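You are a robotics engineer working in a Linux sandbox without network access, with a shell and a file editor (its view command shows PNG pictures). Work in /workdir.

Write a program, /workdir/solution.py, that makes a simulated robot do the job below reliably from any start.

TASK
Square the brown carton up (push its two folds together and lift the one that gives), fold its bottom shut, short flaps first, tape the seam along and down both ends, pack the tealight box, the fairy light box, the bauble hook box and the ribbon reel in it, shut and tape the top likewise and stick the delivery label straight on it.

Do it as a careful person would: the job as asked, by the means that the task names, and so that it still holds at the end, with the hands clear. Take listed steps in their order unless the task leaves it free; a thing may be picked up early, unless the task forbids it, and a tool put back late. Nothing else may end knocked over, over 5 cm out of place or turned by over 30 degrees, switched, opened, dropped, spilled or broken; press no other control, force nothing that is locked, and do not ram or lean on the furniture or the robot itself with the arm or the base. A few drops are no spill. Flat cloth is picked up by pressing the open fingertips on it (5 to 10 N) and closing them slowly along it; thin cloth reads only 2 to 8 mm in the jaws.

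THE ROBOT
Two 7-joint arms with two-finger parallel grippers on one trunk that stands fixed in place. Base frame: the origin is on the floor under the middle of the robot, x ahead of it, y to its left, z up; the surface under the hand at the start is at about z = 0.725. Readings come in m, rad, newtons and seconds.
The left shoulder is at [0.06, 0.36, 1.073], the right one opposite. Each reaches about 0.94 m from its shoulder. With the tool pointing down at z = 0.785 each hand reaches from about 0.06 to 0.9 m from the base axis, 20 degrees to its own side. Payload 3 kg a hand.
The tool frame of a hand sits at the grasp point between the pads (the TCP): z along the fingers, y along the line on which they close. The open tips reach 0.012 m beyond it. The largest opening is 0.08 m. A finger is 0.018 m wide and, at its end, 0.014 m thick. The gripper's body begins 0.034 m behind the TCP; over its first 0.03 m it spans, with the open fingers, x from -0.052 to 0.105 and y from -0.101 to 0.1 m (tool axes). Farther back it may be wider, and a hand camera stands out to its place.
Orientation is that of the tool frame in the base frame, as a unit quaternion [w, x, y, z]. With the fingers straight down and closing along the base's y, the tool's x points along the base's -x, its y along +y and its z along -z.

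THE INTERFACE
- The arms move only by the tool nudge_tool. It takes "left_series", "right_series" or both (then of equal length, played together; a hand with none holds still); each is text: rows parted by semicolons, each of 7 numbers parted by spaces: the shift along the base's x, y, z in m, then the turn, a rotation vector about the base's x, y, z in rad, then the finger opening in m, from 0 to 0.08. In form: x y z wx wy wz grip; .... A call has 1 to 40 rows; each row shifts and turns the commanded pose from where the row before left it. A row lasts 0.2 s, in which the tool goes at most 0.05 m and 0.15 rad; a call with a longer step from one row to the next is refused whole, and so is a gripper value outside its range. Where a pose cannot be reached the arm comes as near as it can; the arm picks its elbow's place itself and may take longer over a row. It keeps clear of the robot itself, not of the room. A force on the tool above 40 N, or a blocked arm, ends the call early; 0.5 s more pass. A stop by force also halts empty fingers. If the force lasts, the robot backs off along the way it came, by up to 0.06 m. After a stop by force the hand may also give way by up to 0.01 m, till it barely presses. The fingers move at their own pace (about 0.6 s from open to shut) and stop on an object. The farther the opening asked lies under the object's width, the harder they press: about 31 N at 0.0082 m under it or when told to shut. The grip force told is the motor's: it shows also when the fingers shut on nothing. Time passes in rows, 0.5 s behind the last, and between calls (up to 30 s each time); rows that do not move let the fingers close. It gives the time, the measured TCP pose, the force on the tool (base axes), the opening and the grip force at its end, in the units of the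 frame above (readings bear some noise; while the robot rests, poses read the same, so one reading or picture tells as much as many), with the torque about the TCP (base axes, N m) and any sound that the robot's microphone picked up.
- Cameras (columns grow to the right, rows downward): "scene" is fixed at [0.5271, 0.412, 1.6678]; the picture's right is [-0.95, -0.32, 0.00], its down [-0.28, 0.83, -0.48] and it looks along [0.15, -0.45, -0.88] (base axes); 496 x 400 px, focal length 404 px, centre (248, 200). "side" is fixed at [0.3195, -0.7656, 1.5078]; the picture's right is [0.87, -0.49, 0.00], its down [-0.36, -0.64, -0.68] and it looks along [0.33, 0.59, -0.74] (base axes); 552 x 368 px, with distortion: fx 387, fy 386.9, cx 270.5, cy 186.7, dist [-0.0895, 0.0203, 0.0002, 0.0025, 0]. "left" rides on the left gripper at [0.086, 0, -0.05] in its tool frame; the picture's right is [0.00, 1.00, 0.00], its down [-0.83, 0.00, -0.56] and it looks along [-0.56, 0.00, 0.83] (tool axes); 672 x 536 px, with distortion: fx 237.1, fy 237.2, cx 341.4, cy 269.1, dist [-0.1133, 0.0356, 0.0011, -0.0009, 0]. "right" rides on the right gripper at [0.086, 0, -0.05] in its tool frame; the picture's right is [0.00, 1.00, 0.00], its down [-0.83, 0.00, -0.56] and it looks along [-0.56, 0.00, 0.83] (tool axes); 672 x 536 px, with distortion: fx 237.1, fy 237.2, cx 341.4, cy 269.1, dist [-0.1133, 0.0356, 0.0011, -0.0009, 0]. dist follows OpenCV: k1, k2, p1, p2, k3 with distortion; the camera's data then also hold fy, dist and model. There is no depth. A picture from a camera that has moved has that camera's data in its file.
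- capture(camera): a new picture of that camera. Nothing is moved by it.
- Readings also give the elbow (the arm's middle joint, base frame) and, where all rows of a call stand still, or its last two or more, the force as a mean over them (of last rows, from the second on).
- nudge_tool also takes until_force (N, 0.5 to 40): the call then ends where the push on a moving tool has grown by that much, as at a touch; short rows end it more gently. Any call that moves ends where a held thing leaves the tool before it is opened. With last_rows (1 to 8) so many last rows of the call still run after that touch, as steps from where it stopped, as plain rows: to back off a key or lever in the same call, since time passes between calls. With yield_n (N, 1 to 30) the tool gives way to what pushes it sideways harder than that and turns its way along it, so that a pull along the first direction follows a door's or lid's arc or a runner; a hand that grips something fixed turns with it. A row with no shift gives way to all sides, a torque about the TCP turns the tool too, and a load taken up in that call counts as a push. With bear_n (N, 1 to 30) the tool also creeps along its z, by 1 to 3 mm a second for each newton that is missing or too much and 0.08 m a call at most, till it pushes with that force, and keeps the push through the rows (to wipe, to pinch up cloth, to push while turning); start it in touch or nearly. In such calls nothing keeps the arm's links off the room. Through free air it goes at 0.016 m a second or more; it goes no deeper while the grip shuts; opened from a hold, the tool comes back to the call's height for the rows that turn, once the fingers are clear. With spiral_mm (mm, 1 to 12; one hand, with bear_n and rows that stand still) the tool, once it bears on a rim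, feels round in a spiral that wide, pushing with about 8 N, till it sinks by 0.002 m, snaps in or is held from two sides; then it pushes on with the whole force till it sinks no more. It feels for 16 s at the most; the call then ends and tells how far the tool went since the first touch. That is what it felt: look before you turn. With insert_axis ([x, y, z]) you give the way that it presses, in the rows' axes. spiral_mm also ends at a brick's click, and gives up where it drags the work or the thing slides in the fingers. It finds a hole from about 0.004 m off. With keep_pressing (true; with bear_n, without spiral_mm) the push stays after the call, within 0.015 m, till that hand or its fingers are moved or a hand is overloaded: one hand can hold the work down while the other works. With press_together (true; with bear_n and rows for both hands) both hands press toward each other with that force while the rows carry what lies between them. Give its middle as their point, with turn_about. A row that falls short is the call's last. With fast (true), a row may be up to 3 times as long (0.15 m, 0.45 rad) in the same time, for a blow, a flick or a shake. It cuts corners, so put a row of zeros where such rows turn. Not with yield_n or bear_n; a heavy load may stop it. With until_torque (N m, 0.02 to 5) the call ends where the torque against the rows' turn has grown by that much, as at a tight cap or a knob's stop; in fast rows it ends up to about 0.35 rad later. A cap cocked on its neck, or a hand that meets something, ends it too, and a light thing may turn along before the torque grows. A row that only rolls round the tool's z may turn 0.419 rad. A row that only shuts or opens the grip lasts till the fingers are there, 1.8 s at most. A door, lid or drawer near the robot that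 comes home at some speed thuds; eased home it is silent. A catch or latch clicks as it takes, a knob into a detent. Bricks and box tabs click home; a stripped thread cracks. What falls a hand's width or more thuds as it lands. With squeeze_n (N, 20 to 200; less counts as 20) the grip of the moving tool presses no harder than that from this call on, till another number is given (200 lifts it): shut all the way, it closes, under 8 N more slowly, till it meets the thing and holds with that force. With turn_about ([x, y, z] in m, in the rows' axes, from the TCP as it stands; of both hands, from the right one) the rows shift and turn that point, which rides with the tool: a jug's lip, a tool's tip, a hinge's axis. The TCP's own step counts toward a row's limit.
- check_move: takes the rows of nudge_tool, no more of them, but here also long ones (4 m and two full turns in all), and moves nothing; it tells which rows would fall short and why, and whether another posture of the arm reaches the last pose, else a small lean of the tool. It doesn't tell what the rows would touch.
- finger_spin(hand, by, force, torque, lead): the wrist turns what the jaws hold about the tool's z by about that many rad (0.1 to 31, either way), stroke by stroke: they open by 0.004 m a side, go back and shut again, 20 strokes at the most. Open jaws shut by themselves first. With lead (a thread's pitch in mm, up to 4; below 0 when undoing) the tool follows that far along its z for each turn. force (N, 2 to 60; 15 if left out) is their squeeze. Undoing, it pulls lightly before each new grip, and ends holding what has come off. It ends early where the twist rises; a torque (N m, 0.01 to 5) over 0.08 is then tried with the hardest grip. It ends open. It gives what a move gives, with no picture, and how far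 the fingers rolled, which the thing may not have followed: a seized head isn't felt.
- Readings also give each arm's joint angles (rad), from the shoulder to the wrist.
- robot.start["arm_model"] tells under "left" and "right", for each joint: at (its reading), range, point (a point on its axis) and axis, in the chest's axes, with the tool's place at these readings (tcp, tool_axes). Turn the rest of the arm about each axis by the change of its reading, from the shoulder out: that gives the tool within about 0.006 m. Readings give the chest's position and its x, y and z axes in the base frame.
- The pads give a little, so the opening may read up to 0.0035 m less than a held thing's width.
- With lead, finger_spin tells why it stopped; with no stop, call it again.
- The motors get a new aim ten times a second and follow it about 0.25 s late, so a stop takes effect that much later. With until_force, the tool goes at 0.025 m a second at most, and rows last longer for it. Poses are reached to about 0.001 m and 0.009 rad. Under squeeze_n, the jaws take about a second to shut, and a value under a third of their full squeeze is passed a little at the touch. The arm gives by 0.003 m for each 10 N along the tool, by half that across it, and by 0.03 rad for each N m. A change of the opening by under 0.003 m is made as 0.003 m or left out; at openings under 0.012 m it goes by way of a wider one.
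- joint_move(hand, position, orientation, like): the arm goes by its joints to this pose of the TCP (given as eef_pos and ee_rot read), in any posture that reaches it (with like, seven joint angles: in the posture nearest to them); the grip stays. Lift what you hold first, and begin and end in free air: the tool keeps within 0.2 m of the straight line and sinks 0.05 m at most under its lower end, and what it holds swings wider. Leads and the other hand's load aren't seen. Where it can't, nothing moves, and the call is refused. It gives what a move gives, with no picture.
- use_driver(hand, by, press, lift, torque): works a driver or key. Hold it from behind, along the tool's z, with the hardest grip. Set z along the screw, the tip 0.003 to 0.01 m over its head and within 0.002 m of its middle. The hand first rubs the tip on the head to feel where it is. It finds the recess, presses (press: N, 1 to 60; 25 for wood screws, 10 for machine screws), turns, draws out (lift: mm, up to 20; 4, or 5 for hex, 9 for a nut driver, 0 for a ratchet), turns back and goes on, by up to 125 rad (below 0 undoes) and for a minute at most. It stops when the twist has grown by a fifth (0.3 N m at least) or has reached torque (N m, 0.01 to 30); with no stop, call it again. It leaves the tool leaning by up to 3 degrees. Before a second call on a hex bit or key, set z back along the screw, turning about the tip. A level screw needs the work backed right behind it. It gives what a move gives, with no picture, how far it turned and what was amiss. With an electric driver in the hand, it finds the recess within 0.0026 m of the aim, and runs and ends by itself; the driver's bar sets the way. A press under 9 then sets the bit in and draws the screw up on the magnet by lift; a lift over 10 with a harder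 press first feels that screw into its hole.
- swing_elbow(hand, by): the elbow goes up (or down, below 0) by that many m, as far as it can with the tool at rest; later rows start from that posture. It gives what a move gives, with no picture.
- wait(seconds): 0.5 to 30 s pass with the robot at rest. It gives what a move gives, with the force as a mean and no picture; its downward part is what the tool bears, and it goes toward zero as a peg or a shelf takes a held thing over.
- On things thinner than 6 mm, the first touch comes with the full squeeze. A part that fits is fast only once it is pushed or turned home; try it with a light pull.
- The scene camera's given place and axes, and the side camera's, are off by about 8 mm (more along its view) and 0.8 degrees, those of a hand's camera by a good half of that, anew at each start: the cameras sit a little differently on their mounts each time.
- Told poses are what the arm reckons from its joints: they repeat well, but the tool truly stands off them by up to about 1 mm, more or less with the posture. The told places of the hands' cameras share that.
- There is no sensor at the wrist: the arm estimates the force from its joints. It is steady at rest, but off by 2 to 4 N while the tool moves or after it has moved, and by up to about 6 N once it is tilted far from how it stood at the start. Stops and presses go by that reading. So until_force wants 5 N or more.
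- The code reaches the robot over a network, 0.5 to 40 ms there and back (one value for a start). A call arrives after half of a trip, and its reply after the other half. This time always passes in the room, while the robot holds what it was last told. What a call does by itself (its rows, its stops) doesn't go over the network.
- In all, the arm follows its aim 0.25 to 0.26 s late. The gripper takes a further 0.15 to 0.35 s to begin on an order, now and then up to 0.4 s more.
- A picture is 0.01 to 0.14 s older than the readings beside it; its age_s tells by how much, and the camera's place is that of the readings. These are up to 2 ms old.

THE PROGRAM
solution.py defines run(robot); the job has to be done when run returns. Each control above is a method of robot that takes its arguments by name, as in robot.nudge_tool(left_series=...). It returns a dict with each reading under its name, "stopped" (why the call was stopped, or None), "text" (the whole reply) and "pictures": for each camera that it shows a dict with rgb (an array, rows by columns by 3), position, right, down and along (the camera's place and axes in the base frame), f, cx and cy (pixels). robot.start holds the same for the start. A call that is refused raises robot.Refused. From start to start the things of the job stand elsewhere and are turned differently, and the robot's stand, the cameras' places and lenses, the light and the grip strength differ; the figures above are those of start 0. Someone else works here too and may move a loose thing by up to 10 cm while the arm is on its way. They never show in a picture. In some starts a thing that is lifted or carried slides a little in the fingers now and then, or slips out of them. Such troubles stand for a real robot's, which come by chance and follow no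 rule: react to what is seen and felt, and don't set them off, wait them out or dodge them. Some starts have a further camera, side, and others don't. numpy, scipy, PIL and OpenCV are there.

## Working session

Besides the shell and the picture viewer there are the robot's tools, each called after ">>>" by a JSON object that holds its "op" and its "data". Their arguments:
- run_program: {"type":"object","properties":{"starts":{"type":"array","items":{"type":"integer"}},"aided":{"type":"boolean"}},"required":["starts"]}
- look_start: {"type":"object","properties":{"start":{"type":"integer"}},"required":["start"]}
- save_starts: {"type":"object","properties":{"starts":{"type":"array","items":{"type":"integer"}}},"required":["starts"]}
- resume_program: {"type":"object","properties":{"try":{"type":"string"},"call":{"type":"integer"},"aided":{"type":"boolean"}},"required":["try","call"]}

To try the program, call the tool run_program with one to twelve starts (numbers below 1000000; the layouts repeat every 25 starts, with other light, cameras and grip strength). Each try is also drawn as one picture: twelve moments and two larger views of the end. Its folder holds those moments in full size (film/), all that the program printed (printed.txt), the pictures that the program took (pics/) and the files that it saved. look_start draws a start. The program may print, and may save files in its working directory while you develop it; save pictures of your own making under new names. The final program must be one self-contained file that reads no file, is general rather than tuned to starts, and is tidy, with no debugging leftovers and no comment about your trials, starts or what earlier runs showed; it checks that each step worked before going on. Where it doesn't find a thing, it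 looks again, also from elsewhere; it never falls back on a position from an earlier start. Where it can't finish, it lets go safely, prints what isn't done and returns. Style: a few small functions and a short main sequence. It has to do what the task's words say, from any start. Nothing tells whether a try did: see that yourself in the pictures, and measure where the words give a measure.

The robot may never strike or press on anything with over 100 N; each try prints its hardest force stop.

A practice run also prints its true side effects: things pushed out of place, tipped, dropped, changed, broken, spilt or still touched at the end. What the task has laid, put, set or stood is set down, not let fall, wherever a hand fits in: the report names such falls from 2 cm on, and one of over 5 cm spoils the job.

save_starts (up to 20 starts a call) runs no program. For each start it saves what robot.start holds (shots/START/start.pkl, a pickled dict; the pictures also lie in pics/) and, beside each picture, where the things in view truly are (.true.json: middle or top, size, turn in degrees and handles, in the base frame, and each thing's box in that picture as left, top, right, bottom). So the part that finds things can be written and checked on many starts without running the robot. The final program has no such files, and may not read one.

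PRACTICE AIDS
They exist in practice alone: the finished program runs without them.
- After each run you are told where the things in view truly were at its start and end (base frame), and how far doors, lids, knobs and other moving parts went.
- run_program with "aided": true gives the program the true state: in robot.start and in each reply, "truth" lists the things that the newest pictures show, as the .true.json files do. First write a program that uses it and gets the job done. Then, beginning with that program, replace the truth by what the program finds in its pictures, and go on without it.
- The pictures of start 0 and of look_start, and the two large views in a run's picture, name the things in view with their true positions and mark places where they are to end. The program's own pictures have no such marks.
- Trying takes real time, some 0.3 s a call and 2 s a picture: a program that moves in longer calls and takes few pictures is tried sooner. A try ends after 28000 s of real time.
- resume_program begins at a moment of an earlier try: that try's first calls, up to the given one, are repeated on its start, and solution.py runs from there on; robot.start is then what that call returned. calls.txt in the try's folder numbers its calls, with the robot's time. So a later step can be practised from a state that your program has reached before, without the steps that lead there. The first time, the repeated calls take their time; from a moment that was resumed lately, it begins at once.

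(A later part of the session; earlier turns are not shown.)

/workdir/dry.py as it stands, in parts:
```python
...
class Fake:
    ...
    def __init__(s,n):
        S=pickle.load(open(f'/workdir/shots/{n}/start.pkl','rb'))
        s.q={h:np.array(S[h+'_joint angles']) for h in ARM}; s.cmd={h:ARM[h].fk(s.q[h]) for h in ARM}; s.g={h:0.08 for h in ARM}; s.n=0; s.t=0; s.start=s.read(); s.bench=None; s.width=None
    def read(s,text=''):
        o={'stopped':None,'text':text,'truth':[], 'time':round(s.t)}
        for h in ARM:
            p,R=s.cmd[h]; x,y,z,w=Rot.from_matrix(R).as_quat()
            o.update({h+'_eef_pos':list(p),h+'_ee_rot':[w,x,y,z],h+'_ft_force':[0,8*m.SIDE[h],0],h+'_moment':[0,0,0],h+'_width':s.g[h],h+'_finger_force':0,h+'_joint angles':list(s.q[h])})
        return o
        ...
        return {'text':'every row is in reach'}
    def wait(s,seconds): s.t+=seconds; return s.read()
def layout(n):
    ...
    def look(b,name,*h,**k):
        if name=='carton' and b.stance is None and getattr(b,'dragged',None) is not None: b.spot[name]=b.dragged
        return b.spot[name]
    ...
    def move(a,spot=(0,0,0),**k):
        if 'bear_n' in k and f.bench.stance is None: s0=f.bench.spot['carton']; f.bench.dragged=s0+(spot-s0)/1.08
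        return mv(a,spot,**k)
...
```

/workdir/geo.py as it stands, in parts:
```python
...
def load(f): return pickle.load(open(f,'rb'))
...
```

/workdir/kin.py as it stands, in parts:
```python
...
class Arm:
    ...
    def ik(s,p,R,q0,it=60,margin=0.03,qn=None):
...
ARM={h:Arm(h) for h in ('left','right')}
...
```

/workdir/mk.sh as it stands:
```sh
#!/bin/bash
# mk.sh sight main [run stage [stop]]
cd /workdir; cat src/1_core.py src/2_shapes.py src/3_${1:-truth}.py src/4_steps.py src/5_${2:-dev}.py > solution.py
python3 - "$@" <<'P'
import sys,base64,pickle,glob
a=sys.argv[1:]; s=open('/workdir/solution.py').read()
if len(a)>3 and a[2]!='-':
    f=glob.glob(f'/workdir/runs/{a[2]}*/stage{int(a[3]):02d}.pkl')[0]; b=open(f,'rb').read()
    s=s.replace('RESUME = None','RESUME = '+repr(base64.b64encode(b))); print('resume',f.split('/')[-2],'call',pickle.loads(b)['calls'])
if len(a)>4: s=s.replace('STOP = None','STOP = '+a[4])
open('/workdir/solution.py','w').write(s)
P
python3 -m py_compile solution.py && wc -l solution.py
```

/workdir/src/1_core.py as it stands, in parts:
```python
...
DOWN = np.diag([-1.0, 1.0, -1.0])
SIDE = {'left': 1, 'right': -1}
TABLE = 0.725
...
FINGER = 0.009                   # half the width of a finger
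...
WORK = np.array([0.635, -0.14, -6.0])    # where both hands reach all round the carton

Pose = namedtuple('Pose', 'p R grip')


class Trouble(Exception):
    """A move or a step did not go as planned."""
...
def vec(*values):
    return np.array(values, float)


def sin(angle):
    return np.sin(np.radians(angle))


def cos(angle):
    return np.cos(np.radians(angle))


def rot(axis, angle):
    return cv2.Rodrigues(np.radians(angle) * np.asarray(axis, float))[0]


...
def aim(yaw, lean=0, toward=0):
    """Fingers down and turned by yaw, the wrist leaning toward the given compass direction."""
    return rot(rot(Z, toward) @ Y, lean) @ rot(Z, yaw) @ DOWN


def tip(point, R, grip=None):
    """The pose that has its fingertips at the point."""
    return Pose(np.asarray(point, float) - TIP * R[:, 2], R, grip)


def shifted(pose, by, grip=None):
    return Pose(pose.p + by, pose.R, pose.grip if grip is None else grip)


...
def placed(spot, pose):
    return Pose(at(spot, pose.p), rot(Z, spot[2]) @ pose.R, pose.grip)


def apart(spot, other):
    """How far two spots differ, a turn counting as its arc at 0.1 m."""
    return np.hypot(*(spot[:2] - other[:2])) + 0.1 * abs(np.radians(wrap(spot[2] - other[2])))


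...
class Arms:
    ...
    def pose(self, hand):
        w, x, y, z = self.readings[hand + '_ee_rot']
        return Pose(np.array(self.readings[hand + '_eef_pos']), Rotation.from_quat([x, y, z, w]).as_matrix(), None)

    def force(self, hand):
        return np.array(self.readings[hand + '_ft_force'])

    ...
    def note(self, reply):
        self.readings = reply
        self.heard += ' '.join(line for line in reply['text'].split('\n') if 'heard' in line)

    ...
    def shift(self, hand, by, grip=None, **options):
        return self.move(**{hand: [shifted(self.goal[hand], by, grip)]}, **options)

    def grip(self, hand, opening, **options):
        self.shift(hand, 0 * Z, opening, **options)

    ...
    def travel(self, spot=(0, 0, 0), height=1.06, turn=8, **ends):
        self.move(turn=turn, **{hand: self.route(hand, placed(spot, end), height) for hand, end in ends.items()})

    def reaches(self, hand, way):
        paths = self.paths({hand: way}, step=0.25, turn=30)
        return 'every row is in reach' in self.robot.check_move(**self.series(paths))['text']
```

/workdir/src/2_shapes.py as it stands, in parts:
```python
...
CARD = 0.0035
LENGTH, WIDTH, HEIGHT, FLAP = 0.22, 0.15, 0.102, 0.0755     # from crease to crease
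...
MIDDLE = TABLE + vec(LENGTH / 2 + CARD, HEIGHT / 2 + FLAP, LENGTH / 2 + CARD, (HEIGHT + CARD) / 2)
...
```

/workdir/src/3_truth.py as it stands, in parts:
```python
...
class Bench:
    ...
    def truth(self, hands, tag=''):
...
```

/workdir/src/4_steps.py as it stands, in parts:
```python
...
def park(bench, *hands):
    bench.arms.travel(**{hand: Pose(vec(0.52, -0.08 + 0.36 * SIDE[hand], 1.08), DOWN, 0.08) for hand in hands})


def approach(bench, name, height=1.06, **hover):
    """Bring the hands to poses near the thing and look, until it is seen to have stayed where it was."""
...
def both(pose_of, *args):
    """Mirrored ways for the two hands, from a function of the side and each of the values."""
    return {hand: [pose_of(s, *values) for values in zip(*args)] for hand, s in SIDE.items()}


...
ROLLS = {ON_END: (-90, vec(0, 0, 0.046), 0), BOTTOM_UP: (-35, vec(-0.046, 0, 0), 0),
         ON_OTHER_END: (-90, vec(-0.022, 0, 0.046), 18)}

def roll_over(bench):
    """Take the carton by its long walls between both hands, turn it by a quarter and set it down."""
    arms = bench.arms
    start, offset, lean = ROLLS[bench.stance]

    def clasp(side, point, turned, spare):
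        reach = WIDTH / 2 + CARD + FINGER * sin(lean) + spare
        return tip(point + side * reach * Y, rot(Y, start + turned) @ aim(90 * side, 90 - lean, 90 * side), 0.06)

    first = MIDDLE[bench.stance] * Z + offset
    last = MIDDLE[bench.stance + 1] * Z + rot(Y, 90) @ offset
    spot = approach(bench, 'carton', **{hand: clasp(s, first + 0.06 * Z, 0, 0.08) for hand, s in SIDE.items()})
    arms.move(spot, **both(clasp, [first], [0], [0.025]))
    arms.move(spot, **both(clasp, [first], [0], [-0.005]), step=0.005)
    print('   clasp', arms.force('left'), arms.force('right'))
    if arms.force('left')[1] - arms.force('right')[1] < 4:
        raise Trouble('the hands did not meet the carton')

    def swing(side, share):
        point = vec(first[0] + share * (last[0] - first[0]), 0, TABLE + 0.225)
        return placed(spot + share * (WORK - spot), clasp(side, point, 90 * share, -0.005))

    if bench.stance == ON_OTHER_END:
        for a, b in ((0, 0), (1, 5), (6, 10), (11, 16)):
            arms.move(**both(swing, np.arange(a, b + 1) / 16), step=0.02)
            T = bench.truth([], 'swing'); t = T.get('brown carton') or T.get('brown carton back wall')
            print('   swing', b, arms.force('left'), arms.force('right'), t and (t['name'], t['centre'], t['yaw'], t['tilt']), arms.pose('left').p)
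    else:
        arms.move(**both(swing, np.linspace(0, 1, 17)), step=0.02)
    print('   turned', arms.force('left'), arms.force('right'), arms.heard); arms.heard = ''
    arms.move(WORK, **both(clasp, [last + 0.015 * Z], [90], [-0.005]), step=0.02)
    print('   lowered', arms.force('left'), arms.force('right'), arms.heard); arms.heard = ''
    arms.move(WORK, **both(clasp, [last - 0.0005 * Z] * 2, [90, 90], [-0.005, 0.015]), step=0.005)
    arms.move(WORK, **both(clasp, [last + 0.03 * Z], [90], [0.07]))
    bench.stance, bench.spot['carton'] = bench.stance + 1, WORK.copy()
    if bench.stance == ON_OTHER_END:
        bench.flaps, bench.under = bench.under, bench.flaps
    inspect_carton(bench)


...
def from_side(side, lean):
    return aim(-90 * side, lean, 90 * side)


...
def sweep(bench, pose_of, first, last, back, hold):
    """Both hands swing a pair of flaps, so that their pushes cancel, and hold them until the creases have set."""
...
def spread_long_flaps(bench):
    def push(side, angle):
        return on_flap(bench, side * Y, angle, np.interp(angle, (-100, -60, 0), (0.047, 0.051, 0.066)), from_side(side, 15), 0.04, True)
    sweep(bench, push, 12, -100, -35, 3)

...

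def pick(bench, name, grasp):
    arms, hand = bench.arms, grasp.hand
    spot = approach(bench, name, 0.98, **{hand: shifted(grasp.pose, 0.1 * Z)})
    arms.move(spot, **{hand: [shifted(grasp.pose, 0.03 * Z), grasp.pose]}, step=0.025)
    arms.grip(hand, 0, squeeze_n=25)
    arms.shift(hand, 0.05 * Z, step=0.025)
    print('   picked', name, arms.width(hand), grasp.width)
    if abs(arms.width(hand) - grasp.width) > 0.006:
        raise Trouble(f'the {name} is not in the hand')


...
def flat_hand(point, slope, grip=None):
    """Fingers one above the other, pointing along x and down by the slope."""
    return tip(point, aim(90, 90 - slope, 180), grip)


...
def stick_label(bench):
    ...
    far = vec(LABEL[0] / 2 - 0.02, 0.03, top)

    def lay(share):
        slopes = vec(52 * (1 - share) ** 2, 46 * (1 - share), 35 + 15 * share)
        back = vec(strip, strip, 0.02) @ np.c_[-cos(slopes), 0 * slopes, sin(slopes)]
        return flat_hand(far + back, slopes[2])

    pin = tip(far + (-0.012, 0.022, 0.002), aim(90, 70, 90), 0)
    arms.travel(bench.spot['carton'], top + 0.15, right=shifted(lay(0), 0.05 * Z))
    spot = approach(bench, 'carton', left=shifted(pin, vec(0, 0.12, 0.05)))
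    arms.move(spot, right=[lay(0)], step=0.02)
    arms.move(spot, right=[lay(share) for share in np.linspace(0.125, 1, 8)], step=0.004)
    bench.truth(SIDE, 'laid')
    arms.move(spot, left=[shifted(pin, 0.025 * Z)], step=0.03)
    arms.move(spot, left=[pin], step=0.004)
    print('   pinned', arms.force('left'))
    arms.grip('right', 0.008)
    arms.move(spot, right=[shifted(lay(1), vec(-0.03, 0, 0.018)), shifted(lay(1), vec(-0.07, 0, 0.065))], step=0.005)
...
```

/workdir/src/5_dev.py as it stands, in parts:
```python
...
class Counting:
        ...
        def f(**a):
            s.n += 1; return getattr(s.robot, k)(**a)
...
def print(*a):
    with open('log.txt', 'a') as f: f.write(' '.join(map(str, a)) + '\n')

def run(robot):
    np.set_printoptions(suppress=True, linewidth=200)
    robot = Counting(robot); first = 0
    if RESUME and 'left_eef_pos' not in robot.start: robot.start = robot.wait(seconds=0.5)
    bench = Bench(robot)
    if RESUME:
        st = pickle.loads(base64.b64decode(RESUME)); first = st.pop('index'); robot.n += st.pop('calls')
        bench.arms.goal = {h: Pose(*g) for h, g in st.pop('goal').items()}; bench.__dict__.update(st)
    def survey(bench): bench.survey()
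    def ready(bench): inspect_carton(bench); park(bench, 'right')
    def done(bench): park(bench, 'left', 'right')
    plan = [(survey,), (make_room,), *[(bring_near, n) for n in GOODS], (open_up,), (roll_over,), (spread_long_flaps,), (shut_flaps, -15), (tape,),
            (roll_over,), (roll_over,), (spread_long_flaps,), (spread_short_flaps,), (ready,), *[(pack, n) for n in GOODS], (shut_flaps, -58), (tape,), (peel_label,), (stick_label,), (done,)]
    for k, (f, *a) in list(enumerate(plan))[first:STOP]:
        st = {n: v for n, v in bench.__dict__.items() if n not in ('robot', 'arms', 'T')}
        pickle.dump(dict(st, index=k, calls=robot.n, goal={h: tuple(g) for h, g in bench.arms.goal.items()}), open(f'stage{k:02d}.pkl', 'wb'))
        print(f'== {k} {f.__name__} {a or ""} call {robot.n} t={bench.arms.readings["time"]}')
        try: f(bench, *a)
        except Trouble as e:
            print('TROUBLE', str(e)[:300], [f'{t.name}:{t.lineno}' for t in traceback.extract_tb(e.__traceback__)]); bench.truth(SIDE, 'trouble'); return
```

View /tmp/m.png

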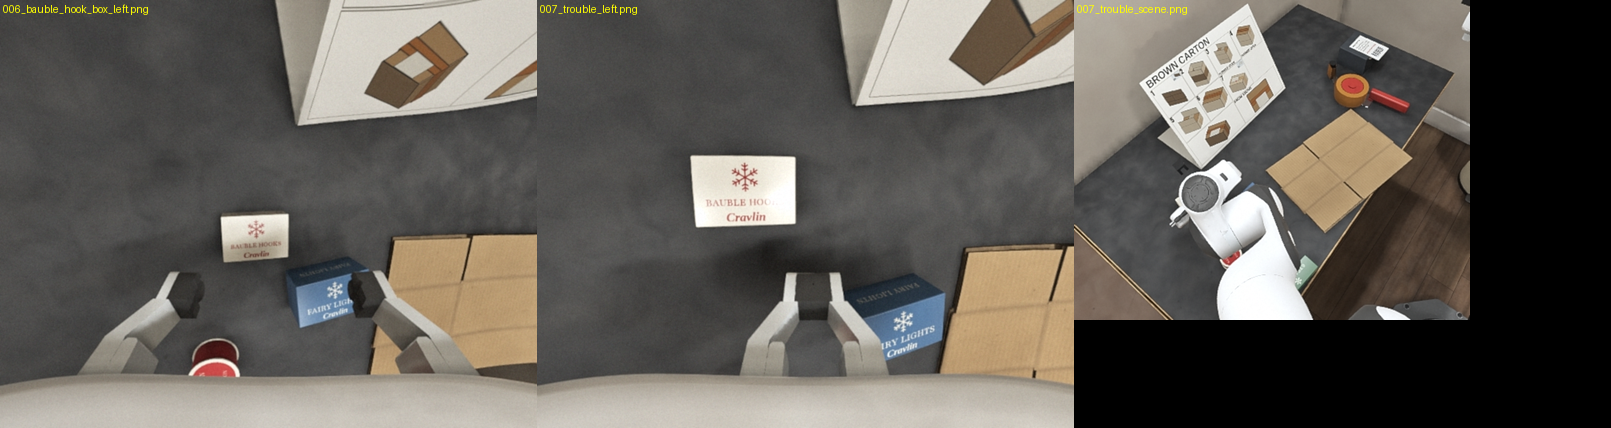

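```bash
cd /workdir
python3 - <<'E'
import pickle,glob,numpy as np
for r in ('18','0','1','5','7'):
    st=pickle.load(open(f'runs/048_start{r}/stage08.pkl','rb')); f=glob.glob(f'runs/048_start{r}/look{st["count"]+1:03d}*')[0]
    R=pickle.load(open(f,'rb'))['readings']; print(r,R['left_joint angles'],R['left_elbow'],R['right_joint angles'],R['right_elbow'])
E
cat kin.py | head -40
```

```text
18 [0.093, 0.611, 0.684, 1.401, -0.169, 1.108, -0.953] [0.2879, 0.2871, 1.2949] [-0.009, 0.093, 0.239, 1.997, 0.267, 0.99, -1.372] [0.1689, -0.3409, 1.38]
0 [0.04, 0.651, 0.775, 1.386, -0.244, 1.121, -0.915] [0.296, 0.293, 1.2891] [-0.052, 0.091, 0.283, 2.002, 0.262, 0.986, -1.375] [0.1681, -0.343, 1.381]
1 [0.0, 0.677, 0.841, 1.382, -0.302, 1.131, -0.883] [0.301, 0.2993, 1.2851] [-0.012, 0.086, 0.234, 2.007, 0.278, 0.984, -1.388] [0.1672, -0.342, 1.381]
5 [-2.224, -0.564, 2.71, 1.368, 0.506, 1.178, -1.295] [0.229, 0.1969, 1.3] [-0.117, 0.098, 0.347, 1.997, 0.258, 0.981, -1.379] [0.1702, -0.3449, 1.38]
7 [-2.199, -0.559, 2.677, 1.384, 0.525, 1.176, -1.306] [0.225, 0.1958, 1.3018] [-0.012, 0.093, 0.241, 1.998, 0.276, 0.984, -1.388] [0.169, -0.3421, 1.38]
import numpy as np, pickle
from scipy.spatial.transform import Rotation as Rot
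from scipy.optimize import least_squares
S=pickle.load(open('/workdir/shots/0/start.pkl','rb'))
CH=np.array(S['chest position'])
def _rod(a,t):
    K=np.array([[0,-a[2],a[1]],[a[2],0,-a[0]],[-a[1],a[0],0]])
    return np.eye(3)+np.sin(t)*K+(1-np.cos(t))*K@K
class Arm:
    def __init__(s,h):
        m=S['arm_model'][h]; s.h=h
        s.at=np.array(m['at']); s.rng=np.array(m['range']); s.pt=np.array(m['point'])+CH; s.ax=np.array(m['axis']); s.ax/=np.linalg.norm(s.ax,axis=1)[:,None]
        s.tcp=np.array(m['tcp'])+CH; s.R0=Rot.from_matrix(np.array(m['tool_axes']).T).as_matrix()
    def fk(s,q,full=False):
        R=np.eye(3); t=np.zeros(3); P=[];A=[]
        for i in range(7):
            p=R@s.pt[i]+t; a=R@s.ax[i]; P.append(p);A.append(a)
            M=_rod(a,q[i]-s.at[i]); R=M@R; t=M@(t-p)+p
        if full: return R@s.tcp+t,R@s.R0,np.array(P),np.array(A)
        return R@s.tcp+t,R@s.R0
    def ik(s,p,R,q0,it=60,margin=0.03,qn=None):
        q=np.array(q0,float); lo=s.rng[:,0]+margin; hi=s.rng[:,1]-margin
        for k in range(it):
            p1,R1,P,A=s.fk(q,True)
            e=np.r_[p-p1,0.3*Rot.from_matrix(R@R1.T).as_rotvec()]
            if np.linalg.norm(e)<2e-4: break
            J=np.vstack([np.cross(A,p1-P).T,0.3*A.T])
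            w=np.ones(7)
            for _ in range(3):
                Jw=J*w
                dq=w*(Jw.T@np.linalg.solve(Jw@Jw.T+1e-4*np.eye(6),e))
                bad=((q<=lo+1e-6)&(dq<0))|((q>=hi-1e-6)&(dq>0))
                if not bad.any(): break
                w[bad]=0
            m=np.abs(dq).max()
            if m>0.3: dq*=0.3/m
            q=np.clip(q+dq,lo,hi)
        return q,np.linalg.norm(e)
    def margin(s,q): return np.minimum(q-s.rng[:,0],s.rng[:,1]-q)
ARM={h:Arm(h) for h in ('left','right')}
```

```bash
cd /workdir
python3 - <<'E'
import pickle
s=open('src/1_core.py').read()
s=s.replace('''    def reaches(self''','''    def tangled(self, hand):
        """Whether the shoulder has flipped into its mirrored posture, in which the elbow gets in the way."""
        angles = self.readings[hand + '_joint angles']
        return max(abs(angles[0]), abs(angles[2]), abs(angles[4])) > 1.6

    def untangle(self, hand):
        self.note(self.robot.joint_move(hand=hand, position=self.readings[hand + '_eef_pos'], orientation=self.readings[hand + '_ee_rot'], like=EASY_POSTURE))
        self.goal[hand] = self.pose(hand)._replace(grip=self.goal[hand].grip)

    def reaches(self''')
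s=s.replace("\nPose = namedtuple","EASY_POSTURE = [0, 0, 0, 2.1, 0, 1, 0]\n\nPose = namedtuple")
open('src/1_core.py','w').write(s)
s=open('src/4_steps.py').read()
s=s.replace('''Pose(vec(0.52, -0.08 + 0.36 * SIDE[hand], 1.08), DOWN, 0.08) for hand in hands})
''','''Pose(vec(0.58, -0.08 + 0.36 * SIDE[hand], 1.08), DOWN, 0.08) for hand in hands})
    for hand in filter(bench.arms.tangled, hands):
        bench.arms.untangle(hand)
        print('   untangled', hand, bench.arms.readings[hand + '_joint angles'], bench.arms.readings['text'][:100])
''')
s=s.replace("from_side(side, 15), 0.04, True)\n    sweep(bench, push, 12, -100","from_side(side, np.interp(angle, (-35, 9), (14, 23))), 0.04, True)\n    sweep(bench, push, 9, -100")
a=s.index("    start, offset, lean = ROLLS"); b=s.index("    bench.stance, bench.spot['carton'] = bench.stance + 1")
s=s[:a]+'''    start, offset, lean = ROLLS[bench.stance]
    hold = -0.005
    if lean: lean, hold = VARIANT

    def clasp(side, point, turned, spare):
        reach = WIDTH / 2 + CARD + FINGER * sin(lean) + spare
        return tip(point + side * reach * Y, rot(Y, start + turned) @ aim(90 * side, 90 - lean, 90 * side), 0.08 if lean else 0.06)

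    first = MIDDLE[bench.stance] * Z + offset
    last = MIDDLE[bench.stance + 1] * Z + rot(Y, 90) @ offset
    spot = approach(bench, 'carton', **{hand: clasp(s, first + 0.06 * Z, 0, 0.08) for hand, s in SIDE.items()})
    arms.move(spot, **both(clasp, [first], [0], [0.025]))
    arms.move(spot, **both(clasp, [first], [0], [hold]), step=0.005)
    print('   clasp', lean, hold, arms.force('left'), arms.force('right'))
    if arms.force('left')[1] - arms.force('right')[1] < 4:
        raise Trouble('the hands did not meet the carton')

    def swing(side, share):
        point = vec(first[0] + share * (last[0] - first[0]), 0, TABLE + 0.225)
        if lean:
            point[2] = TABLE + first[2] - TABLE + (last[2] - TABLE) * sin(90 * share) - (first[2] - TABLE) * (1 - cos(90 * share)) + 0.015
        return placed(spot + share * (WORK - spot), clasp(side, point, 90 * share, hold))

    arms.move(**both(swing, np.linspace(0, 1, 17)), step=0.02)
    print('   turned', arms.force('left'), arms.force('right'), arms.heard); arms.heard = ''
    arms.move(WORK, **both(clasp, [last + 0.015 * Z], [90], [hold]), step=0.02)
    if lean:
        for spare in np.arange(hold, 0.001, 0.0015):
            arms.move(WORK, **both(clasp, [last + 0.015 * Z], [90], [spare]))
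            T = bench.truth([], 'swing')
            print('   margin', round(spare, 4), (arms.force('left') - arms.force('right'))[1].round(1) / 2, [T.get('brown carton' + n, {}).get('centre', [0] * 3)[2] for n in ('', ' back wall', ' left wall', ' right wall')])
        hold = spare
    arms.move(WORK, **both(clasp, [last - 0.0005 * Z] * 2, [90, 90], [hold, 0.015]), step=0.005)
    arms.move(WORK, **both(clasp, [last + 0.03 * Z], [90], [0.07]))
'''+s[b:]
s=s.replace("vec(-0.022, 0, 0.046), 18)","vec(-0.026, 0, 0.038), 18)")
s=s.replace('''    arms.grip(hand, 0, squeeze_n=25)
''','''    if apart(spot, bench.look(name, hand)) > 0.01:
        print('   MOVED', name, spot, bench.spot[name])
        arms.shift(hand, 0.1 * Z)
        raise Moved()
    arms.grip(hand, 0, squeeze_n=25)
''')
s=s.replace("def pick(","class Moved(Trouble): pass\n\n\ndef pick(")
open('src/4_steps.py','w').write(s)
V={}
for n,v in ((18,(18,-0.009)),(7,(12,-0.009)),(5,(18,-0.012)),(0,(6,-0.009)),(1,(18,-0.009)),(3,(15,-0.009)),(9,(15,-0.009)),(11,(18,-0.009))):
    V[round(pickle.load(open(f'shots/{n}/start.pkl','rb'))['right_eef_pos'][0],3)]=v
print(V)
s=open('src/5_dev.py').read()
s=s.replace("    robot = Counting(robot);",f"    global VARIANT; VARIANT = {V}.get(round(robot.start.get('right_eef_pos', [0])[0], 3), (18, -0.009))\n    robot = Counting(robot);")
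s=s.replace("        try: f(bench, *a)\n","""        try:
            for h in SIDE:
                if bench.arms.tangled(h) and f is not stick_label: print('   tangled', h, bench.arms.readings[h + '_joint angles']); park(bench, h)
            try: f(bench, *a)
            except Moved: f(bench, *a)
""")
open('src/5_dev.py','w').write(s)
s=open('dry.py').read()
s=s.replace("    def wait(s,seconds)","""    def joint_move(s,hand,position,orientation,like):
        s.q[hand],e=ARM[hand].ik(*s.cmd[hand],np.array(like,float)); return s.read()
    def wait(s,seconds)""")
open('dry.py','w').write(s)
E
./mk.sh truth dev && python3 dry.py 18 9 11 2>&1 | grep -v "arms near\|take_gun\|put_gun" | cut -c1-170 | tail -30
```

```text
{0.535: (18, -0.009), 0.589: (12, -0.009), 0.638: (18, -0.012), 0.586: (6, -0.009), 0.508: (18, -0.009), 0.616: (15, -0.009), 0.568: (15, -0.009), 0.517: (18, -0.009)}
977 solution.py
   drag goal [ 0.64 -0.14  4.  ] room 0.035 got [ 0.642 -0.142  3.889]
!! stick_label:914/f:947 right short 0.009 at [ 0.648 -0.355  0.99 ] [ 0.54  0.24 -0.53  2.54  0.   -0.55 -1.43]
start 18 done 243 calls 680 s
   drag goal [ 0.64 -0.14 -8.  ] room 0.033 got [ 0.642 -0.142 -7.778]
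   bring ribbon reel right [ 12. -33.   0. 200.] [  0.79   0.1  -20.  ]
!! stick_label:914/f:947 right short 0.013 at [ 0.648 -0.355  0.98 ] [ 0.52  0.26 -0.51  2.53  0.   -0.55 -1.42]
start 9 done 254 calls 711 s
   drag goal [  0.64  -0.15 -12.  ] room 0.019 got [  0.642  -0.15  -11.667]
   bring ribbon reel left [ -18.  -30.    0. -211.] [ 0.79  0.22 29.  ]
!! stick_label:914/f:947 right short 0.008 at [ 0.652 -0.351  0.99 ] [ 0.55  0.25 -0.53  2.53  0.   -0.55 -1.42]
start 11 done 251 calls 691 s
```

```bash
cd /workdir && sed -i 's/0.535: (18, -0.009)/0.535: (8, -0.009)/; s/0.586: (6, -0.009)/0.586: (18, -0.009)/' src/5_dev.py && python3 - <<'E'
s=open('src/4_steps.py').read()
s=s.replace("""    arms.travel(bench.spot['carton'], top + 0.15, right=shifted(lay(0), 0.05 * Z))
""","""    arms.travel(bench.spot['carton'], top + 0.15, right=flat_hand((0.1, -0.2, top + 0.14), 50))
    arms.move(bench.spot['carton'], right=[shifted(lay(0), 0.06 * Z)])
""")
open('src/4_steps.py','w').write(s)
E
./mk.sh truth dev && python3 dry.py 18 0 2>&1 | grep -v "arms near\|take_gun\|put_gun" | cut -c1-170 | tail -30
```

```text
978 solution.py
   drag goal [ 0.64 -0.14  4.  ] room 0.035 got [ 0.642 -0.142  3.889]
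start 18 done 244 calls 680 s
   drag goal [ 0.64 -0.12  0.  ] room 0.016 got [ 0.642 -0.12   0.5  ]
   bring bauble hook box left [   9.  -44.    0. -169.] [  0.79   0.37 -79.  ]
!! bring_near:860/park:387/f:948 left short 0.198 at [0.58  0.28  1.092] [ 1.36  0.32 -1.55  2.28 -2.07 -0.55  2.05]
!! hit (np.float64(0.006), 'right', 'label') roll_over:542/f:948
start 0 done 251 calls 691 s
```

>>> {"op": "run_program", "data": {"starts": [18,7,5,0,1,3], "aided": true}}

```text
start 18: the program ran to its end; ended at 502 s after 318 calls; force stops 1, the hardest at 40 N; side effects: order carton left top is still touched; order carton right top is still touched; picture: runs/049_start18/film.png
truly, at the start (base frame, m): brown carton middle [0.701, -0.12, 0.727], turned -90.0 degrees; tealight box middle [0.569, 0.19, 0.743], turned 88.0 degrees; brown carton inside top [0.656, -0.12, 0.803], turned -90.0 degrees; fairy light box middle [0.695, 0.219, 0.745], turned -19.0 degrees; bauble hook box middle [0.781, 0.293, 0.737], turned -85.0 degrees; ribbon reel middle [0.818, 0.058, 0.74], turned 21.0 degrees; delivery label middle [0.801, -0.645, 0.8], turned -90.0 degrees; brown carton back bottom flap middle [0.612, -0.27, 0.736], turned to 0.0 degrees (shut 90.0, open 0.0); brown carton front bottom flap middle [0.612, -0.12, 0.727], turned to 0.0 degrees (shut 90.0, open 0.0); brown carton left bottom flap middle [0.616, -0.085, 0.733], turned to 0.0 degrees (shut 90.0, open 0.0); brown carton back wall middle [0.701, -0.27, 0.736], turned to 178.0 degrees (shut 90.0, open 0.0); brown carton left wall middle [0.701, -0.085, 0.733], turned to 2.0 degrees (shut 90.0, open 0.0); brown carton back top flap middle [0.79, -0.27, 0.736], turned to 0.0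 degrees (shut 90.0, open 0.0); brown carton front top flap middle [0.79, -0.12, 0.727], turned to 0.0 degrees (shut 90.0, open 0.0); brown carton left top flap middle [0.786, -0.085, 0.733], turned to 0.0 degrees (shut 90.0, open 0.0)
truly, at the end (base frame, m): brown carton middle [0.622, -0.071, 0.777], turned 1.0 degrees; tealight box middle [0.665, -0.15, 0.75], turned 90.0 degrees; brown carton inside top [0.624, -0.148, 0.733], turned 1.0 degrees; fairy light box middle [0.589, -0.155, 0.752], turned 96.0 degrees; bauble hook box middle [0.629, -0.129, 0.781], turned 92.0 degrees; ribbon reel middle [0.638, -0.191, 0.784], turned -50.0 degrees; delivery label middle [0.801, -0.645, 0.8], turned -90.0 degrees; brown carton right top flap middle [0.765, -0.144, 0.85], turned to -48.3 degrees (shut 90.0, open 0.0); brown carton left top flap middle [0.483, -0.151, 0.849], turned to -50.0 degrees (shut 90.0, open 0.0); brown carton right wall middle [0.736, -0.145, 0.777], turned to 89.7 degrees (shut 90.0, open 0.0); brown carton left wall middle [0.512, -0.15, 0.777], turned to 89.7 degrees (shut 90.0, open 0.0); brown carton right bottom flap middle [0.698, -0.146, 0.73], turned to 89.7 degrees (shut 90.0, open 0.0); brown carton left bottom flap middle [0.551, -0.149, 0.73], turned to 89.7 degrees (shut 90.0, open 0.0); brown carton back top flap middle [0.627, -0.255, 0.851], turned to -53.6 degrees (shut 90.0, open 0.0); brown carton front top flap middle [0.621, -0.039, 0.849], turned to -56.6 degrees (shut 90.0, open 0.0); brown carton back wall middle [0.626, -0.225, 0.777], turned to 90.3 degrees (shut 90.0, open 0.0)
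truly, parts that move: brown carton back bottom flap turns from 90 (shut) to 0 (open) degrees: 0 at the start, -99.3 to 90.3 on the way, 90 at the end; brown carton front bottom flap turns from 90 (shut) to 0 (open) degrees: 0 at the start, -99.4 to 90.3 on the way, 90 at the end; brown carton left bottom flap turns from 90 (shut) to 0 (open) degrees: 0 at the start, 0 to 104.1 on the way, 89.7 at the end; brown carton back wall turns from 90 (shut) to 0 (open) degrees: 178 at the start, 45 to 178 on the way, 90.3 at the end; brown carton left wall turns from 90 (shut) to 0 (open) degrees: 2 at the start, 2 to 135 on the way, 89.7 at the end; brown carton back top flap turns from 90 (shut) to 0 (open) degrees: 0 at the start, -96.7 to 3.5 on the way, -53.6 at the end; brown carton front top flap turns from 90 (shut) to 0 (open) degrees: 0 at the start, -100.7 to 6 on the way, -56.6 at the end; brown carton left top flap turns from 90 (shut) to 0 (open) degrees: 0 at the start, -85.5 to 0.2 on the way, -50 at the end

start 7: the program ran to its end; ended at 400 s after 228 calls; force stops 0; side effects: none; picture: runs/049_start7/film.png
truly, at the start (base frame, m): brown carton middle [0.693, -0.047, 0.727], turned -70.0 degrees; tealight box middle [0.677, 0.342, 0.743], turned 114.0 degrees; brown carton inside top [0.651, -0.062, 0.803], turned -70.0 degrees; fairy light box middle [0.749, 0.154, 0.745], turned -110.0 degrees; bauble hook box middle [0.631, 0.132, 0.737], turned -94.0 degrees; ribbon reel middle [0.909, 0.226, 0.74], turned -49.0 degrees; delivery label middle [0.878, -0.595, 0.8], turned -90.0 degrees; brown carton back bottom flap middle [0.659, -0.218, 0.736], turned to 0.0 degrees (shut 90.0, open 0.0); brown carton right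 bottom flap middle [0.675, -0.25, 0.729], turned to -0.0 degrees (shut 90.0, open 0.0); brown carton front bottom flap middle [0.609, -0.077, 0.727], turned to 0.0 degrees (shut 90.0, open 0.0); brown carton back wall middle [0.743, -0.188, 0.736], turned to 178.0 degrees (shut 90.0, open 0.0); brown carton left bottom flap middle [0.601, -0.043, 0.733], turned to 0.0 degrees (shut 90.0, open 0.0); brown carton left wall middle [0.681, -0.014, 0.733], turned to 2.0 degrees (shut 90.0, open 0.0); brown carton back top flap middle [0.827, -0.158, 0.736], turned to 0.0 degrees (shut 90.0, open 0.0); brown carton front top flap middle [0.776, -0.017, 0.727], turned to 0.0 degrees (shut 90.0, open 0.0); brown carton left top flap middle [0.761, 0.014, 0.733], turned to 0.0 degrees (shut 90.0, open 0.0)
truly, at the end (base frame, m): brown carton middle [0.197, -0.128, 0.106], turned 13.0 degrees; tealight box middle [0.677, 0.342, 0.743], turned 114.0 degrees; brown carton inside top [0.202, -0.19, 0.043], turned 13.0 degrees; fairy light box middle [0.749, 0.154, 0.745], turned -110.0 degrees; bauble hook box middle [0.631, 0.132, 0.737], turned -94.0 degrees; ribbon reel middle [0.789, 0.31, 0.74], turned -49.0 degrees; delivery label middle [0.878, -0.595, 0.8], turned -90.0 degrees; red tape gun middle [0.773, -0.426, 0.754], turned -4.0 degrees
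truly, parts that move: brown carton back bottom flap turns from 90 (shut) to 0 (open) degrees: 0 at the start, -99.8 to 90.3 on the way, 90.3 at the end; brown carton right bottom flap turns from 90 (shut) to 0 (open) degrees: -0 at the start, -0 to 105.7 on the way, 90 at the end; brown carton front bottom flap turns from 90 (shut) to 0 (open) degrees: 0 at the start, -100.8 to 90.3 on the way, 90.3 at the end; brown carton back wall turns from 90 (shut) to 0 (open) degrees: 178 at the start, 45 to 178 on the way, 90.1 at the end; brown carton left bottom flap turns from 90 (shut) to 0 (open) degrees: 0 at the start, 0 to 104 on the way, 90 at the end; brown carton left wall turns from 90 (shut) to 0 (open) degrees: 2 at the start, 2 to 135 on the way, 89.9 at the end; brown carton back top flap turns from 90 (shut) to 0 (open) degrees: 0 at the start, 0 to 7.9 on the way, 2.2 at the end; brown carton front top flap turns from 90 (shut) to 0 (open) degrees: 0 at the start, -0.3 to 5.4 on the way, 0.6 at the end

start 5: the program ran to its end; ended at 372 s after 201 calls; force stops 0; side effects: none; picture: runs/049_start5/film.png
truly, at the start (base frame, m): brown carton middle [0.699, 0.025, 0.727], turned -78.0 degrees; tealight box middle [0.911, 0.275, 0.743], turned -5.0 degrees; brown carton inside top [0.656, 0.016, 0.803], turned -78.0 degrees; fairy light box middle [0.671, 0.214, 0.745], turned 38.0 degrees; bauble hook box middle [0.881, 0.095, 0.737], turned -91.0 degrees; ribbon reel middle [0.808, 0.358, 0.74], turned 74.0 degrees; delivery label middle [0.719, -0.607, 0.8], turned -83.0 degrees; brown carton back bottom flap middle [0.645, -0.14, 0.736], turned to 0.0 degrees (shut 90.0, open 0.0); brown carton back wall middle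 [0.731, -0.121, 0.736], turned to 178.0 degrees (shut 90.0, open 0.0); red tape gun middle [0.771, -0.409, 0.754], turned 10.0 degrees; brown carton back top flap middle [0.818, -0.102, 0.736], turned to 0.0 degrees (shut 90.0, open 0.0); brown carton front bottom flap middle [0.612, 0.006, 0.727], turned to 0.0 degrees (shut 90.0, open 0.0); brown carton left bottom flap middle [0.609, 0.041, 0.733], turned to 0.0 degrees (shut 90.0, open 0.0); brown carton left wall middle [0.692, 0.06, 0.733], turned to 2.0 degrees (shut 90.0, open 0.0); brown carton front top flap middle [0.786, 0.044, 0.727], turned to 0.0 degrees (shut 90.0, open 0.0); brown carton left top flap middle [0.775, 0.078, 0.733], turned to 0.0 degrees (shut 90.0, open 0.0)
truly, at the end (base frame, m): brown carton middle [0.089, -0.435, 0.155], turned 28.0 degrees; tealight box middle [0.67, 0.37, 0.743], turned -5.0 degrees; brown carton inside top [0.068, -0.396, 0.079], turned 28.0 degrees; fairy light box middle [0.671, 0.214, 0.745], turned 38.0 degrees; bauble hook box middle [0.791, 0.16, 0.737], turned -91.0 degrees; ribbon reel middle [0.808, 0.358, 0.74], turned 74.0 degrees; delivery label middle [0.719, -0.607, 0.8], turned -83.0 degrees; red tape gun middle [0.771, -0.408, 0.754], turned 10.0 degrees; label feeder middle [0.745, -0.604, 0.762], turned -83.0 degrees
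truly, parts that move: brown carton back bottom flap turns from 90 (shut) to 0 (open) degrees: 0 at the start, -100.5 to 90.4 on the way, 90.4 at the end; brown carton back wall turns from 90 (shut) to 0 (open) degrees: 178 at the start, 45 to 178 on the way, 91.3 at the end; brown carton back top flap turns from 90 (shut) to 0 (open) degrees: 0 at the start, -0.3 to 2 on the way, 1.8 at the end; brown carton front bottom flap turns from 90 (shut) to 0 (open) degrees: 0 at the start, -99.4 to 90.3 on the way, 90.3 at the end; brown carton left bottom flap turns from 90 (shut) to 0 (open) degrees: 0 at the start, 0 to 106.1 on the way, 90.1 at the end; brown carton left wall turns from 90 (shut) to 0 (open) degrees: 2 at the start, 2 to 135 on the way, 88.7 at the end; brown carton front top flap turns from 90 (shut) to 0 (open) degrees: 0 at the start, -2.9 to 4.9 on the way, -2.1 at the end; brown carton left top flap turns from 90 (shut) to 0 (open) degrees: 0 at the start, 0 to 0 on the way, 0 at the end

start 0: the program ran to its end; ended at 399 s after 228 calls; force stops 0; side effects: none; picture: runs/049_start0/film.png
truly, at the start (base frame, m): brown carton middle [0.682, -0.052, 0.727], turned -72.0 degrees; tealight box middle [0.608, 0.188, 0.743], turned -115.0 degrees; brown carton inside top [0.639, -0.066, 0.803], turned -72.0 degrees; fairy light box middle [0.72, 0.163, 0.745], turned 15.0 degrees; bauble hook box middle [0.907, 0.109, 0.737], turned -79.0 degrees; ribbon reel middle [0.668, 0.32, 0.74], turned -57.0 degrees; delivery label middle [0.723, -0.574, 0.8], turned -86.0 degrees; brown carton back bottom flap middle [0.644, -0.222, 0.736], turned to 0.0 degrees (shut 90.0, open 0.0); brown carton right bottom flap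 middle [0.658, -0.255, 0.729], turned to -0.0 degrees (shut 90.0, open 0.0); brown carton back wall middle [0.728, -0.195, 0.736], turned to 178.0 degrees (shut 90.0, open 0.0); brown carton left bottom flap middle [0.59, -0.045, 0.733], turned to 0.0 degrees (shut 90.0, open 0.0); brown carton left wall middle [0.671, -0.019, 0.733], turned to 2.0 degrees (shut 90.0, open 0.0); brown carton front bottom flap middle [0.597, -0.08, 0.727], turned to 0.0 degrees (shut 90.0, open 0.0); brown carton back top flap middle [0.813, -0.167, 0.736], turned to 0.0 degrees (shut 90.0, open 0.0); brown carton left top flap middle [0.752, 0.007, 0.733], turned to 0.0 degrees (shut 90.0, open 0.0); red tape gun middle [0.842, -0.392, 0.754], turned -12.0 degrees
truly, at the end (base frame, m): brown carton middle [0.639, -0.057, 0.777], turned -6.0 degrees; tealight box middle [0.608, 0.188, 0.743], turned -115.0 degrees; brown carton inside top [0.631, -0.134, 0.733], turned -6.0 degrees; fairy light box middle [0.72, 0.163, 0.745], turned 15.0 degrees; bauble hook box middle [0.792, 0.369, 0.737], turned -79.0 degrees; ribbon reel middle [0.668, 0.32, 0.74], turned -57.0 degrees; delivery label middle [0.723, -0.574, 0.8], turned -86.0 degrees; brown carton right top flap middle [0.744, -0.145, 0.862], turned to 0.1 degrees (shut 90.0, open 0.0); brown carton left top flap middle [0.521, -0.123, 0.862], turned to 0.0 degrees (shut 90.0, open 0.0); brown carton front top flap middle [0.642, -0.026, 0.85], turned to -54.7 degrees (shut 90.0, open 0.0); brown carton back top flap middle [0.623, -0.242, 0.85], turned to -55.1 degrees (shut 90.0, open 0.0); brown carton back wall middle [0.626, -0.21, 0.777], turned to 90.9 degrees (shut 90.0, open 0.0); brown carton right wall middle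 [0.744, -0.145, 0.777], turned to 89.1 degrees (shut 90.0, open 0.0); brown carton left wall middle [0.521, -0.123, 0.777], turned to 89.1 degrees (shut 90.0, open 0.0); brown carton right bottom flap middle [0.706, -0.141, 0.731], turned to 89.8 degrees (shut 90.0, open 0.0); brown carton left bottom flap middle [0.559, -0.126, 0.731], turned to 89.8 degrees (shut 90.0, open 0.0)
truly, parts that move: brown carton back bottom flap turns from 90 (shut) to 0 (open) degrees: 0 at the start, -99.3 to 90.3 on the way, 90 at the end; brown carton right bottom flap turns from 90 (shut) to 0 (open) degrees: -0 at the start, -0 to 103.5 on the way, 89.8 at the end; brown carton back wall turns from 90 (shut) to 0 (open) degrees: 178 at the start, 45 to 178 on the way, 90.9 at the end; brown carton left bottom flap turns from 90 (shut) to 0 (open) degrees: 0 at the start, 0 to 103.5 on the way, 89.8 at the end; brown carton left wall turns from 90 (shut) to 0 (open) degrees: 2 at the start, 2 to 135 on the way, 89.1 at the end; brown carton front bottom flap turns from 90 (shut) to 0 (open) degrees: 0 at the start, -99 to 90.3 on the way, 90.1 at the end; brown carton back top flap turns from 90 (shut) to 0 (open) degrees: 0 at the start, -98.1 to 3.8 on the way, -55.1 at the end; brown carton left top flap turns from 90 (shut) to 0 (open) degrees: 0 at the start, 0 to 0 on the way, 0 at the end

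start 1: the program ran to its end; ended at 387 s after 228 calls; force stops 0; side effects: none; picture: runs/049_start1/film.png
truly, at the start (base frame, m): brown carton middle [0.718, -0.006, 0.727], turned -88.0 degrees; tealight box middle [0.834, 0.184, 0.743], turned -91.0 degrees; brown carton inside top [0.673, -0.008, 0.803], turned -88.0 degrees; fairy light box middle [0.683, 0.291, 0.745], turned -162.0 degrees; bauble hook box middle [0.808, 0.359, 0.737], turned 52.0 degrees; ribbon reel middle [0.701, 0.181, 0.74], turned 64.0 degrees; delivery label middle [0.742, -0.628, 0.8], turned -107.0 degrees; brown carton back bottom flap middle [0.633, -0.159, 0.736], turned to 0.0 degrees (shut 90.0, open 0.0); brown carton front bottom flap middle [0.629, -0.009, 0.727], turned to 0.0 degrees (shut 90.0, open 0.0); brown carton left bottom flap middle [0.632, 0.026, 0.733], turned to 0.0 degrees (shut 90.0, open 0.0); brown carton back wall middle [0.722, -0.156, 0.736], turned to 178.0 degrees (shut 90.0, open 0.0); brown carton left wall middle [0.717, 0.029, 0.733], turned to 2.0 degrees (shut 90.0, open 0.0); brown carton left top flap middle [0.802, 0.031, 0.733], turned to 0.0 degrees (shut 90.0, open 0.0); brown carton back top flap middle [0.811, -0.154, 0.736], turned to 0.0 degrees (shut 90.0, open 0.0)
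truly, at the end (base frame, m): brown carton middle [0.641, -0.059, 0.777], turned -6.0 degrees; tealight box middle [0.79, 0.22, 0.743], turned -91.0 degrees; brown carton inside top [0.633, -0.135, 0.733], turned -6.0 degrees; fairy light box middle [0.683, 0.291, 0.745], turned -162.0 degrees; bauble hook box middle [0.808, 0.359, 0.737], turned 52.0 degrees; ribbon reel middle [0.701, 0.181, 0.74], turned 64.0 degrees; delivery label middle [0.742, -0.628, 0.8], turned -107.0 degrees; brown carton left top flap middle [0.525, -0.124, 0.862], turned to 0.0 degrees (shut 90.0, open 0.0); brown carton right top flap middle [0.747, -0.147, 0.862], turned to 0.1 degrees (shut 90.0, open 0.0); brown carton front top flap middle [0.644, -0.027, 0.85], turned to -55.5 degrees (shut 90.0, open 0.0); brown carton back top flap middle [0.628, -0.242, 0.851], turned to -53.6 degrees (shut 90.0, open 0.0); brown carton back wall middle [0.631, -0.212, 0.778], turned to 92.3 degrees (shut 90.0, open 0.0); brown carton left wall middle [0.525, -0.124, 0.778], turned to 87.7 degrees (shut 90.0, open 0.0); brown carton right wall middle [0.747, -0.147, 0.778], turned to 87.7 degrees (shut 90.0, open 0.0); brown carton left bottom flap middle [0.563, -0.126, 0.731], turned to 89.7 degrees (shut 90.0, open 0.0); brown carton right bottom flap middle [0.709, -0.144, 0.731], turned to 89.7 degrees (shut 90.0, open 0.0)
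truly, parts that move: brown carton back bottom flap turns from 90 (shut) to 0 (open) degrees: 0 at the start, -99.7 to 90.3 on the way, 89.9 at the end; brown carton front bottom flap turns from 90 (shut) to 0 (open) degrees: 0 at the start, -98.8 to 90.3 on the way, 89.9 at the end; brown carton left bottom flap turns from 90 (shut) to 0 (open) degrees: 0 at the start, 0 to 104 on the way, 89.7 at the end; brown carton back wall turns from 90 (shut) to 0 (open) degrees: 178 at the start, 45 to 178 on the way, 92.3 at the end; brown carton left wall turns from 90 (shut) to 0 (open) degrees: 2 at the start, 2 to 135 on the way, 87.7 at the end; brown carton left top flap turns from 90 (shut) to 0 (open) degrees: 0 at the start, 0 to 0 on the way, 0 at the end; brown carton back top flap turns from 90 (shut) to 0 (open) degrees: 0 at the start, -95.5 to 3.5 on the way, -53.6 at the end; brown carton right bottom flap turns from 90 (shut) to 0 (open) degrees: -0 at the start, -0 to 103.8 on the way, 89.7 at the end

start 3: the program ran to its end; ended at 398 s after 228 calls; force stops 0; side effects: none; picture: runs/049_start3/film.png
truly, at the start (base frame, m): brown carton middle [0.701, -0.02, 0.727], turned -90.0 degrees; tealight box middle [0.547, 0.248, 0.743], turned 84.0 degrees; brown carton inside top [0.656, -0.02, 0.803], turned -90.0 degrees; fairy light box middle [0.773, 0.154, 0.745], turned -94.0 degrees; bauble hook box middle [0.855, 0.222, 0.737], turned -100.0 degrees; ribbon reel middle [0.708, 0.301, 0.74], turned -17.0 degrees; delivery label middle [0.801, -0.545, 0.8], turned -90.0 degrees; brown carton back bottom flap middle [0.612, -0.17, 0.736], turned to 0.0 degrees (shut 90.0, open 0.0); brown carton back wall middle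 [0.701, -0.17, 0.736], turned to 178.0 degrees (shut 90.0, open 0.0); red tape gun middle [0.725, -0.383, 0.754], turned 5.0 degrees; brown carton back top flap middle [0.79, -0.17, 0.736], turned to 0.0 degrees (shut 90.0, open 0.0); brown carton front bottom flap middle [0.612, -0.02, 0.727], turned to 0.0 degrees (shut 90.0, open 0.0); brown carton left bottom flap middle [0.616, 0.015, 0.733], turned to 0.0 degrees (shut 90.0, open 0.0); brown carton left wall middle [0.701, 0.015, 0.733], turned to 2.0 degrees (shut 90.0, open 0.0); brown carton front top flap middle [0.79, -0.02, 0.727], turned to 0.0 degrees (shut 90.0, open 0.0); brown carton left top flap middle [0.786, 0.015, 0.733], turned to 0.0 degrees (shut 90.0, open 0.0)
truly, at the end (base frame, m): brown carton middle [0.643, -0.059, 0.777], turned -6.0 degrees; tealight box middle [0.547, 0.248, 0.743], turned 84.0 degrees; brown carton inside top [0.634, -0.135, 0.733], turned -6.0 degrees; fairy light box middle [0.773, 0.154, 0.745], turned -94.0 degrees; bauble hook box middle [0.789, 0.34, 0.737], turned -100.0 degrees; ribbon reel middle [0.708, 0.301, 0.74], turned -17.0 degrees; delivery label middle [0.801, -0.545, 0.8], turned -90.0 degrees; brown carton left top flap middle [0.523, -0.123, 0.862], turned to 0.0 degrees (shut 90.0, open 0.0); brown carton right top flap middle [0.745, -0.148, 0.862], turned to 0.0 degrees (shut 90.0, open 0.0); brown carton front top flap middle [0.646, -0.028, 0.85], turned to -55.1 degrees (shut 90.0, open 0.0); brown carton back top flap middle [0.622, -0.242, 0.851], turned to -53.5 degrees (shut 90.0, open 0.0); brown carton left wall middle [0.523, -0.123, 0.777], turned to 89.9 degrees (shut 90.0, open 0.0); brown carton right wall middle [0.745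, -0.148, 0.777], turned to 89.9 degrees (shut 90.0, open 0.0); brown carton back wall middle [0.626, -0.212, 0.777], turned to 90.1 degrees (shut 90.0, open 0.0); brown carton left bottom flap middle [0.561, -0.127, 0.731], turned to 89.8 degrees (shut 90.0, open 0.0); brown carton right bottom flap middle [0.707, -0.144, 0.731], turned to 89.8 degrees (shut 90.0, open 0.0)
truly, parts that move: brown carton back bottom flap turns from 90 (shut) to 0 (open) degrees: 0 at the start, -99.2 to 90.3 on the way, 90 at the end; brown carton back wall turns from 90 (shut) to 0 (open) degrees: 178 at the start, 45 to 178 on the way, 90.1 at the end; brown carton back top flap turns from 90 (shut) to 0 (open) degrees: 0 at the start, -95.4 to 3.7 on the way, -53.5 at the end; brown carton front bottom flap turns from 90 (shut) to 0 (open) degrees: 0 at the start, -99 to 90.3 on the way, 90.1 at the end; brown carton left bottom flap turns from 90 (shut) to 0 (open) degrees: 0 at the start, 0 to 104.9 on the way, 89.8 at the end; brown carton left wall turns from 90 (shut) to 0 (open) degrees: 2 at the start, 2 to 135 on the way, 89.9 at the end; brown carton front top flap turns from 90 (shut) to 0 (open) degrees: 0 at the start, -98.1 to 5.6 on the way, -55.1 at the end; brown carton left top flap turns from 90 (shut) to 0 (open) degrees: 0 at the start, 0 to 0 on the way, 0 at the end
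```

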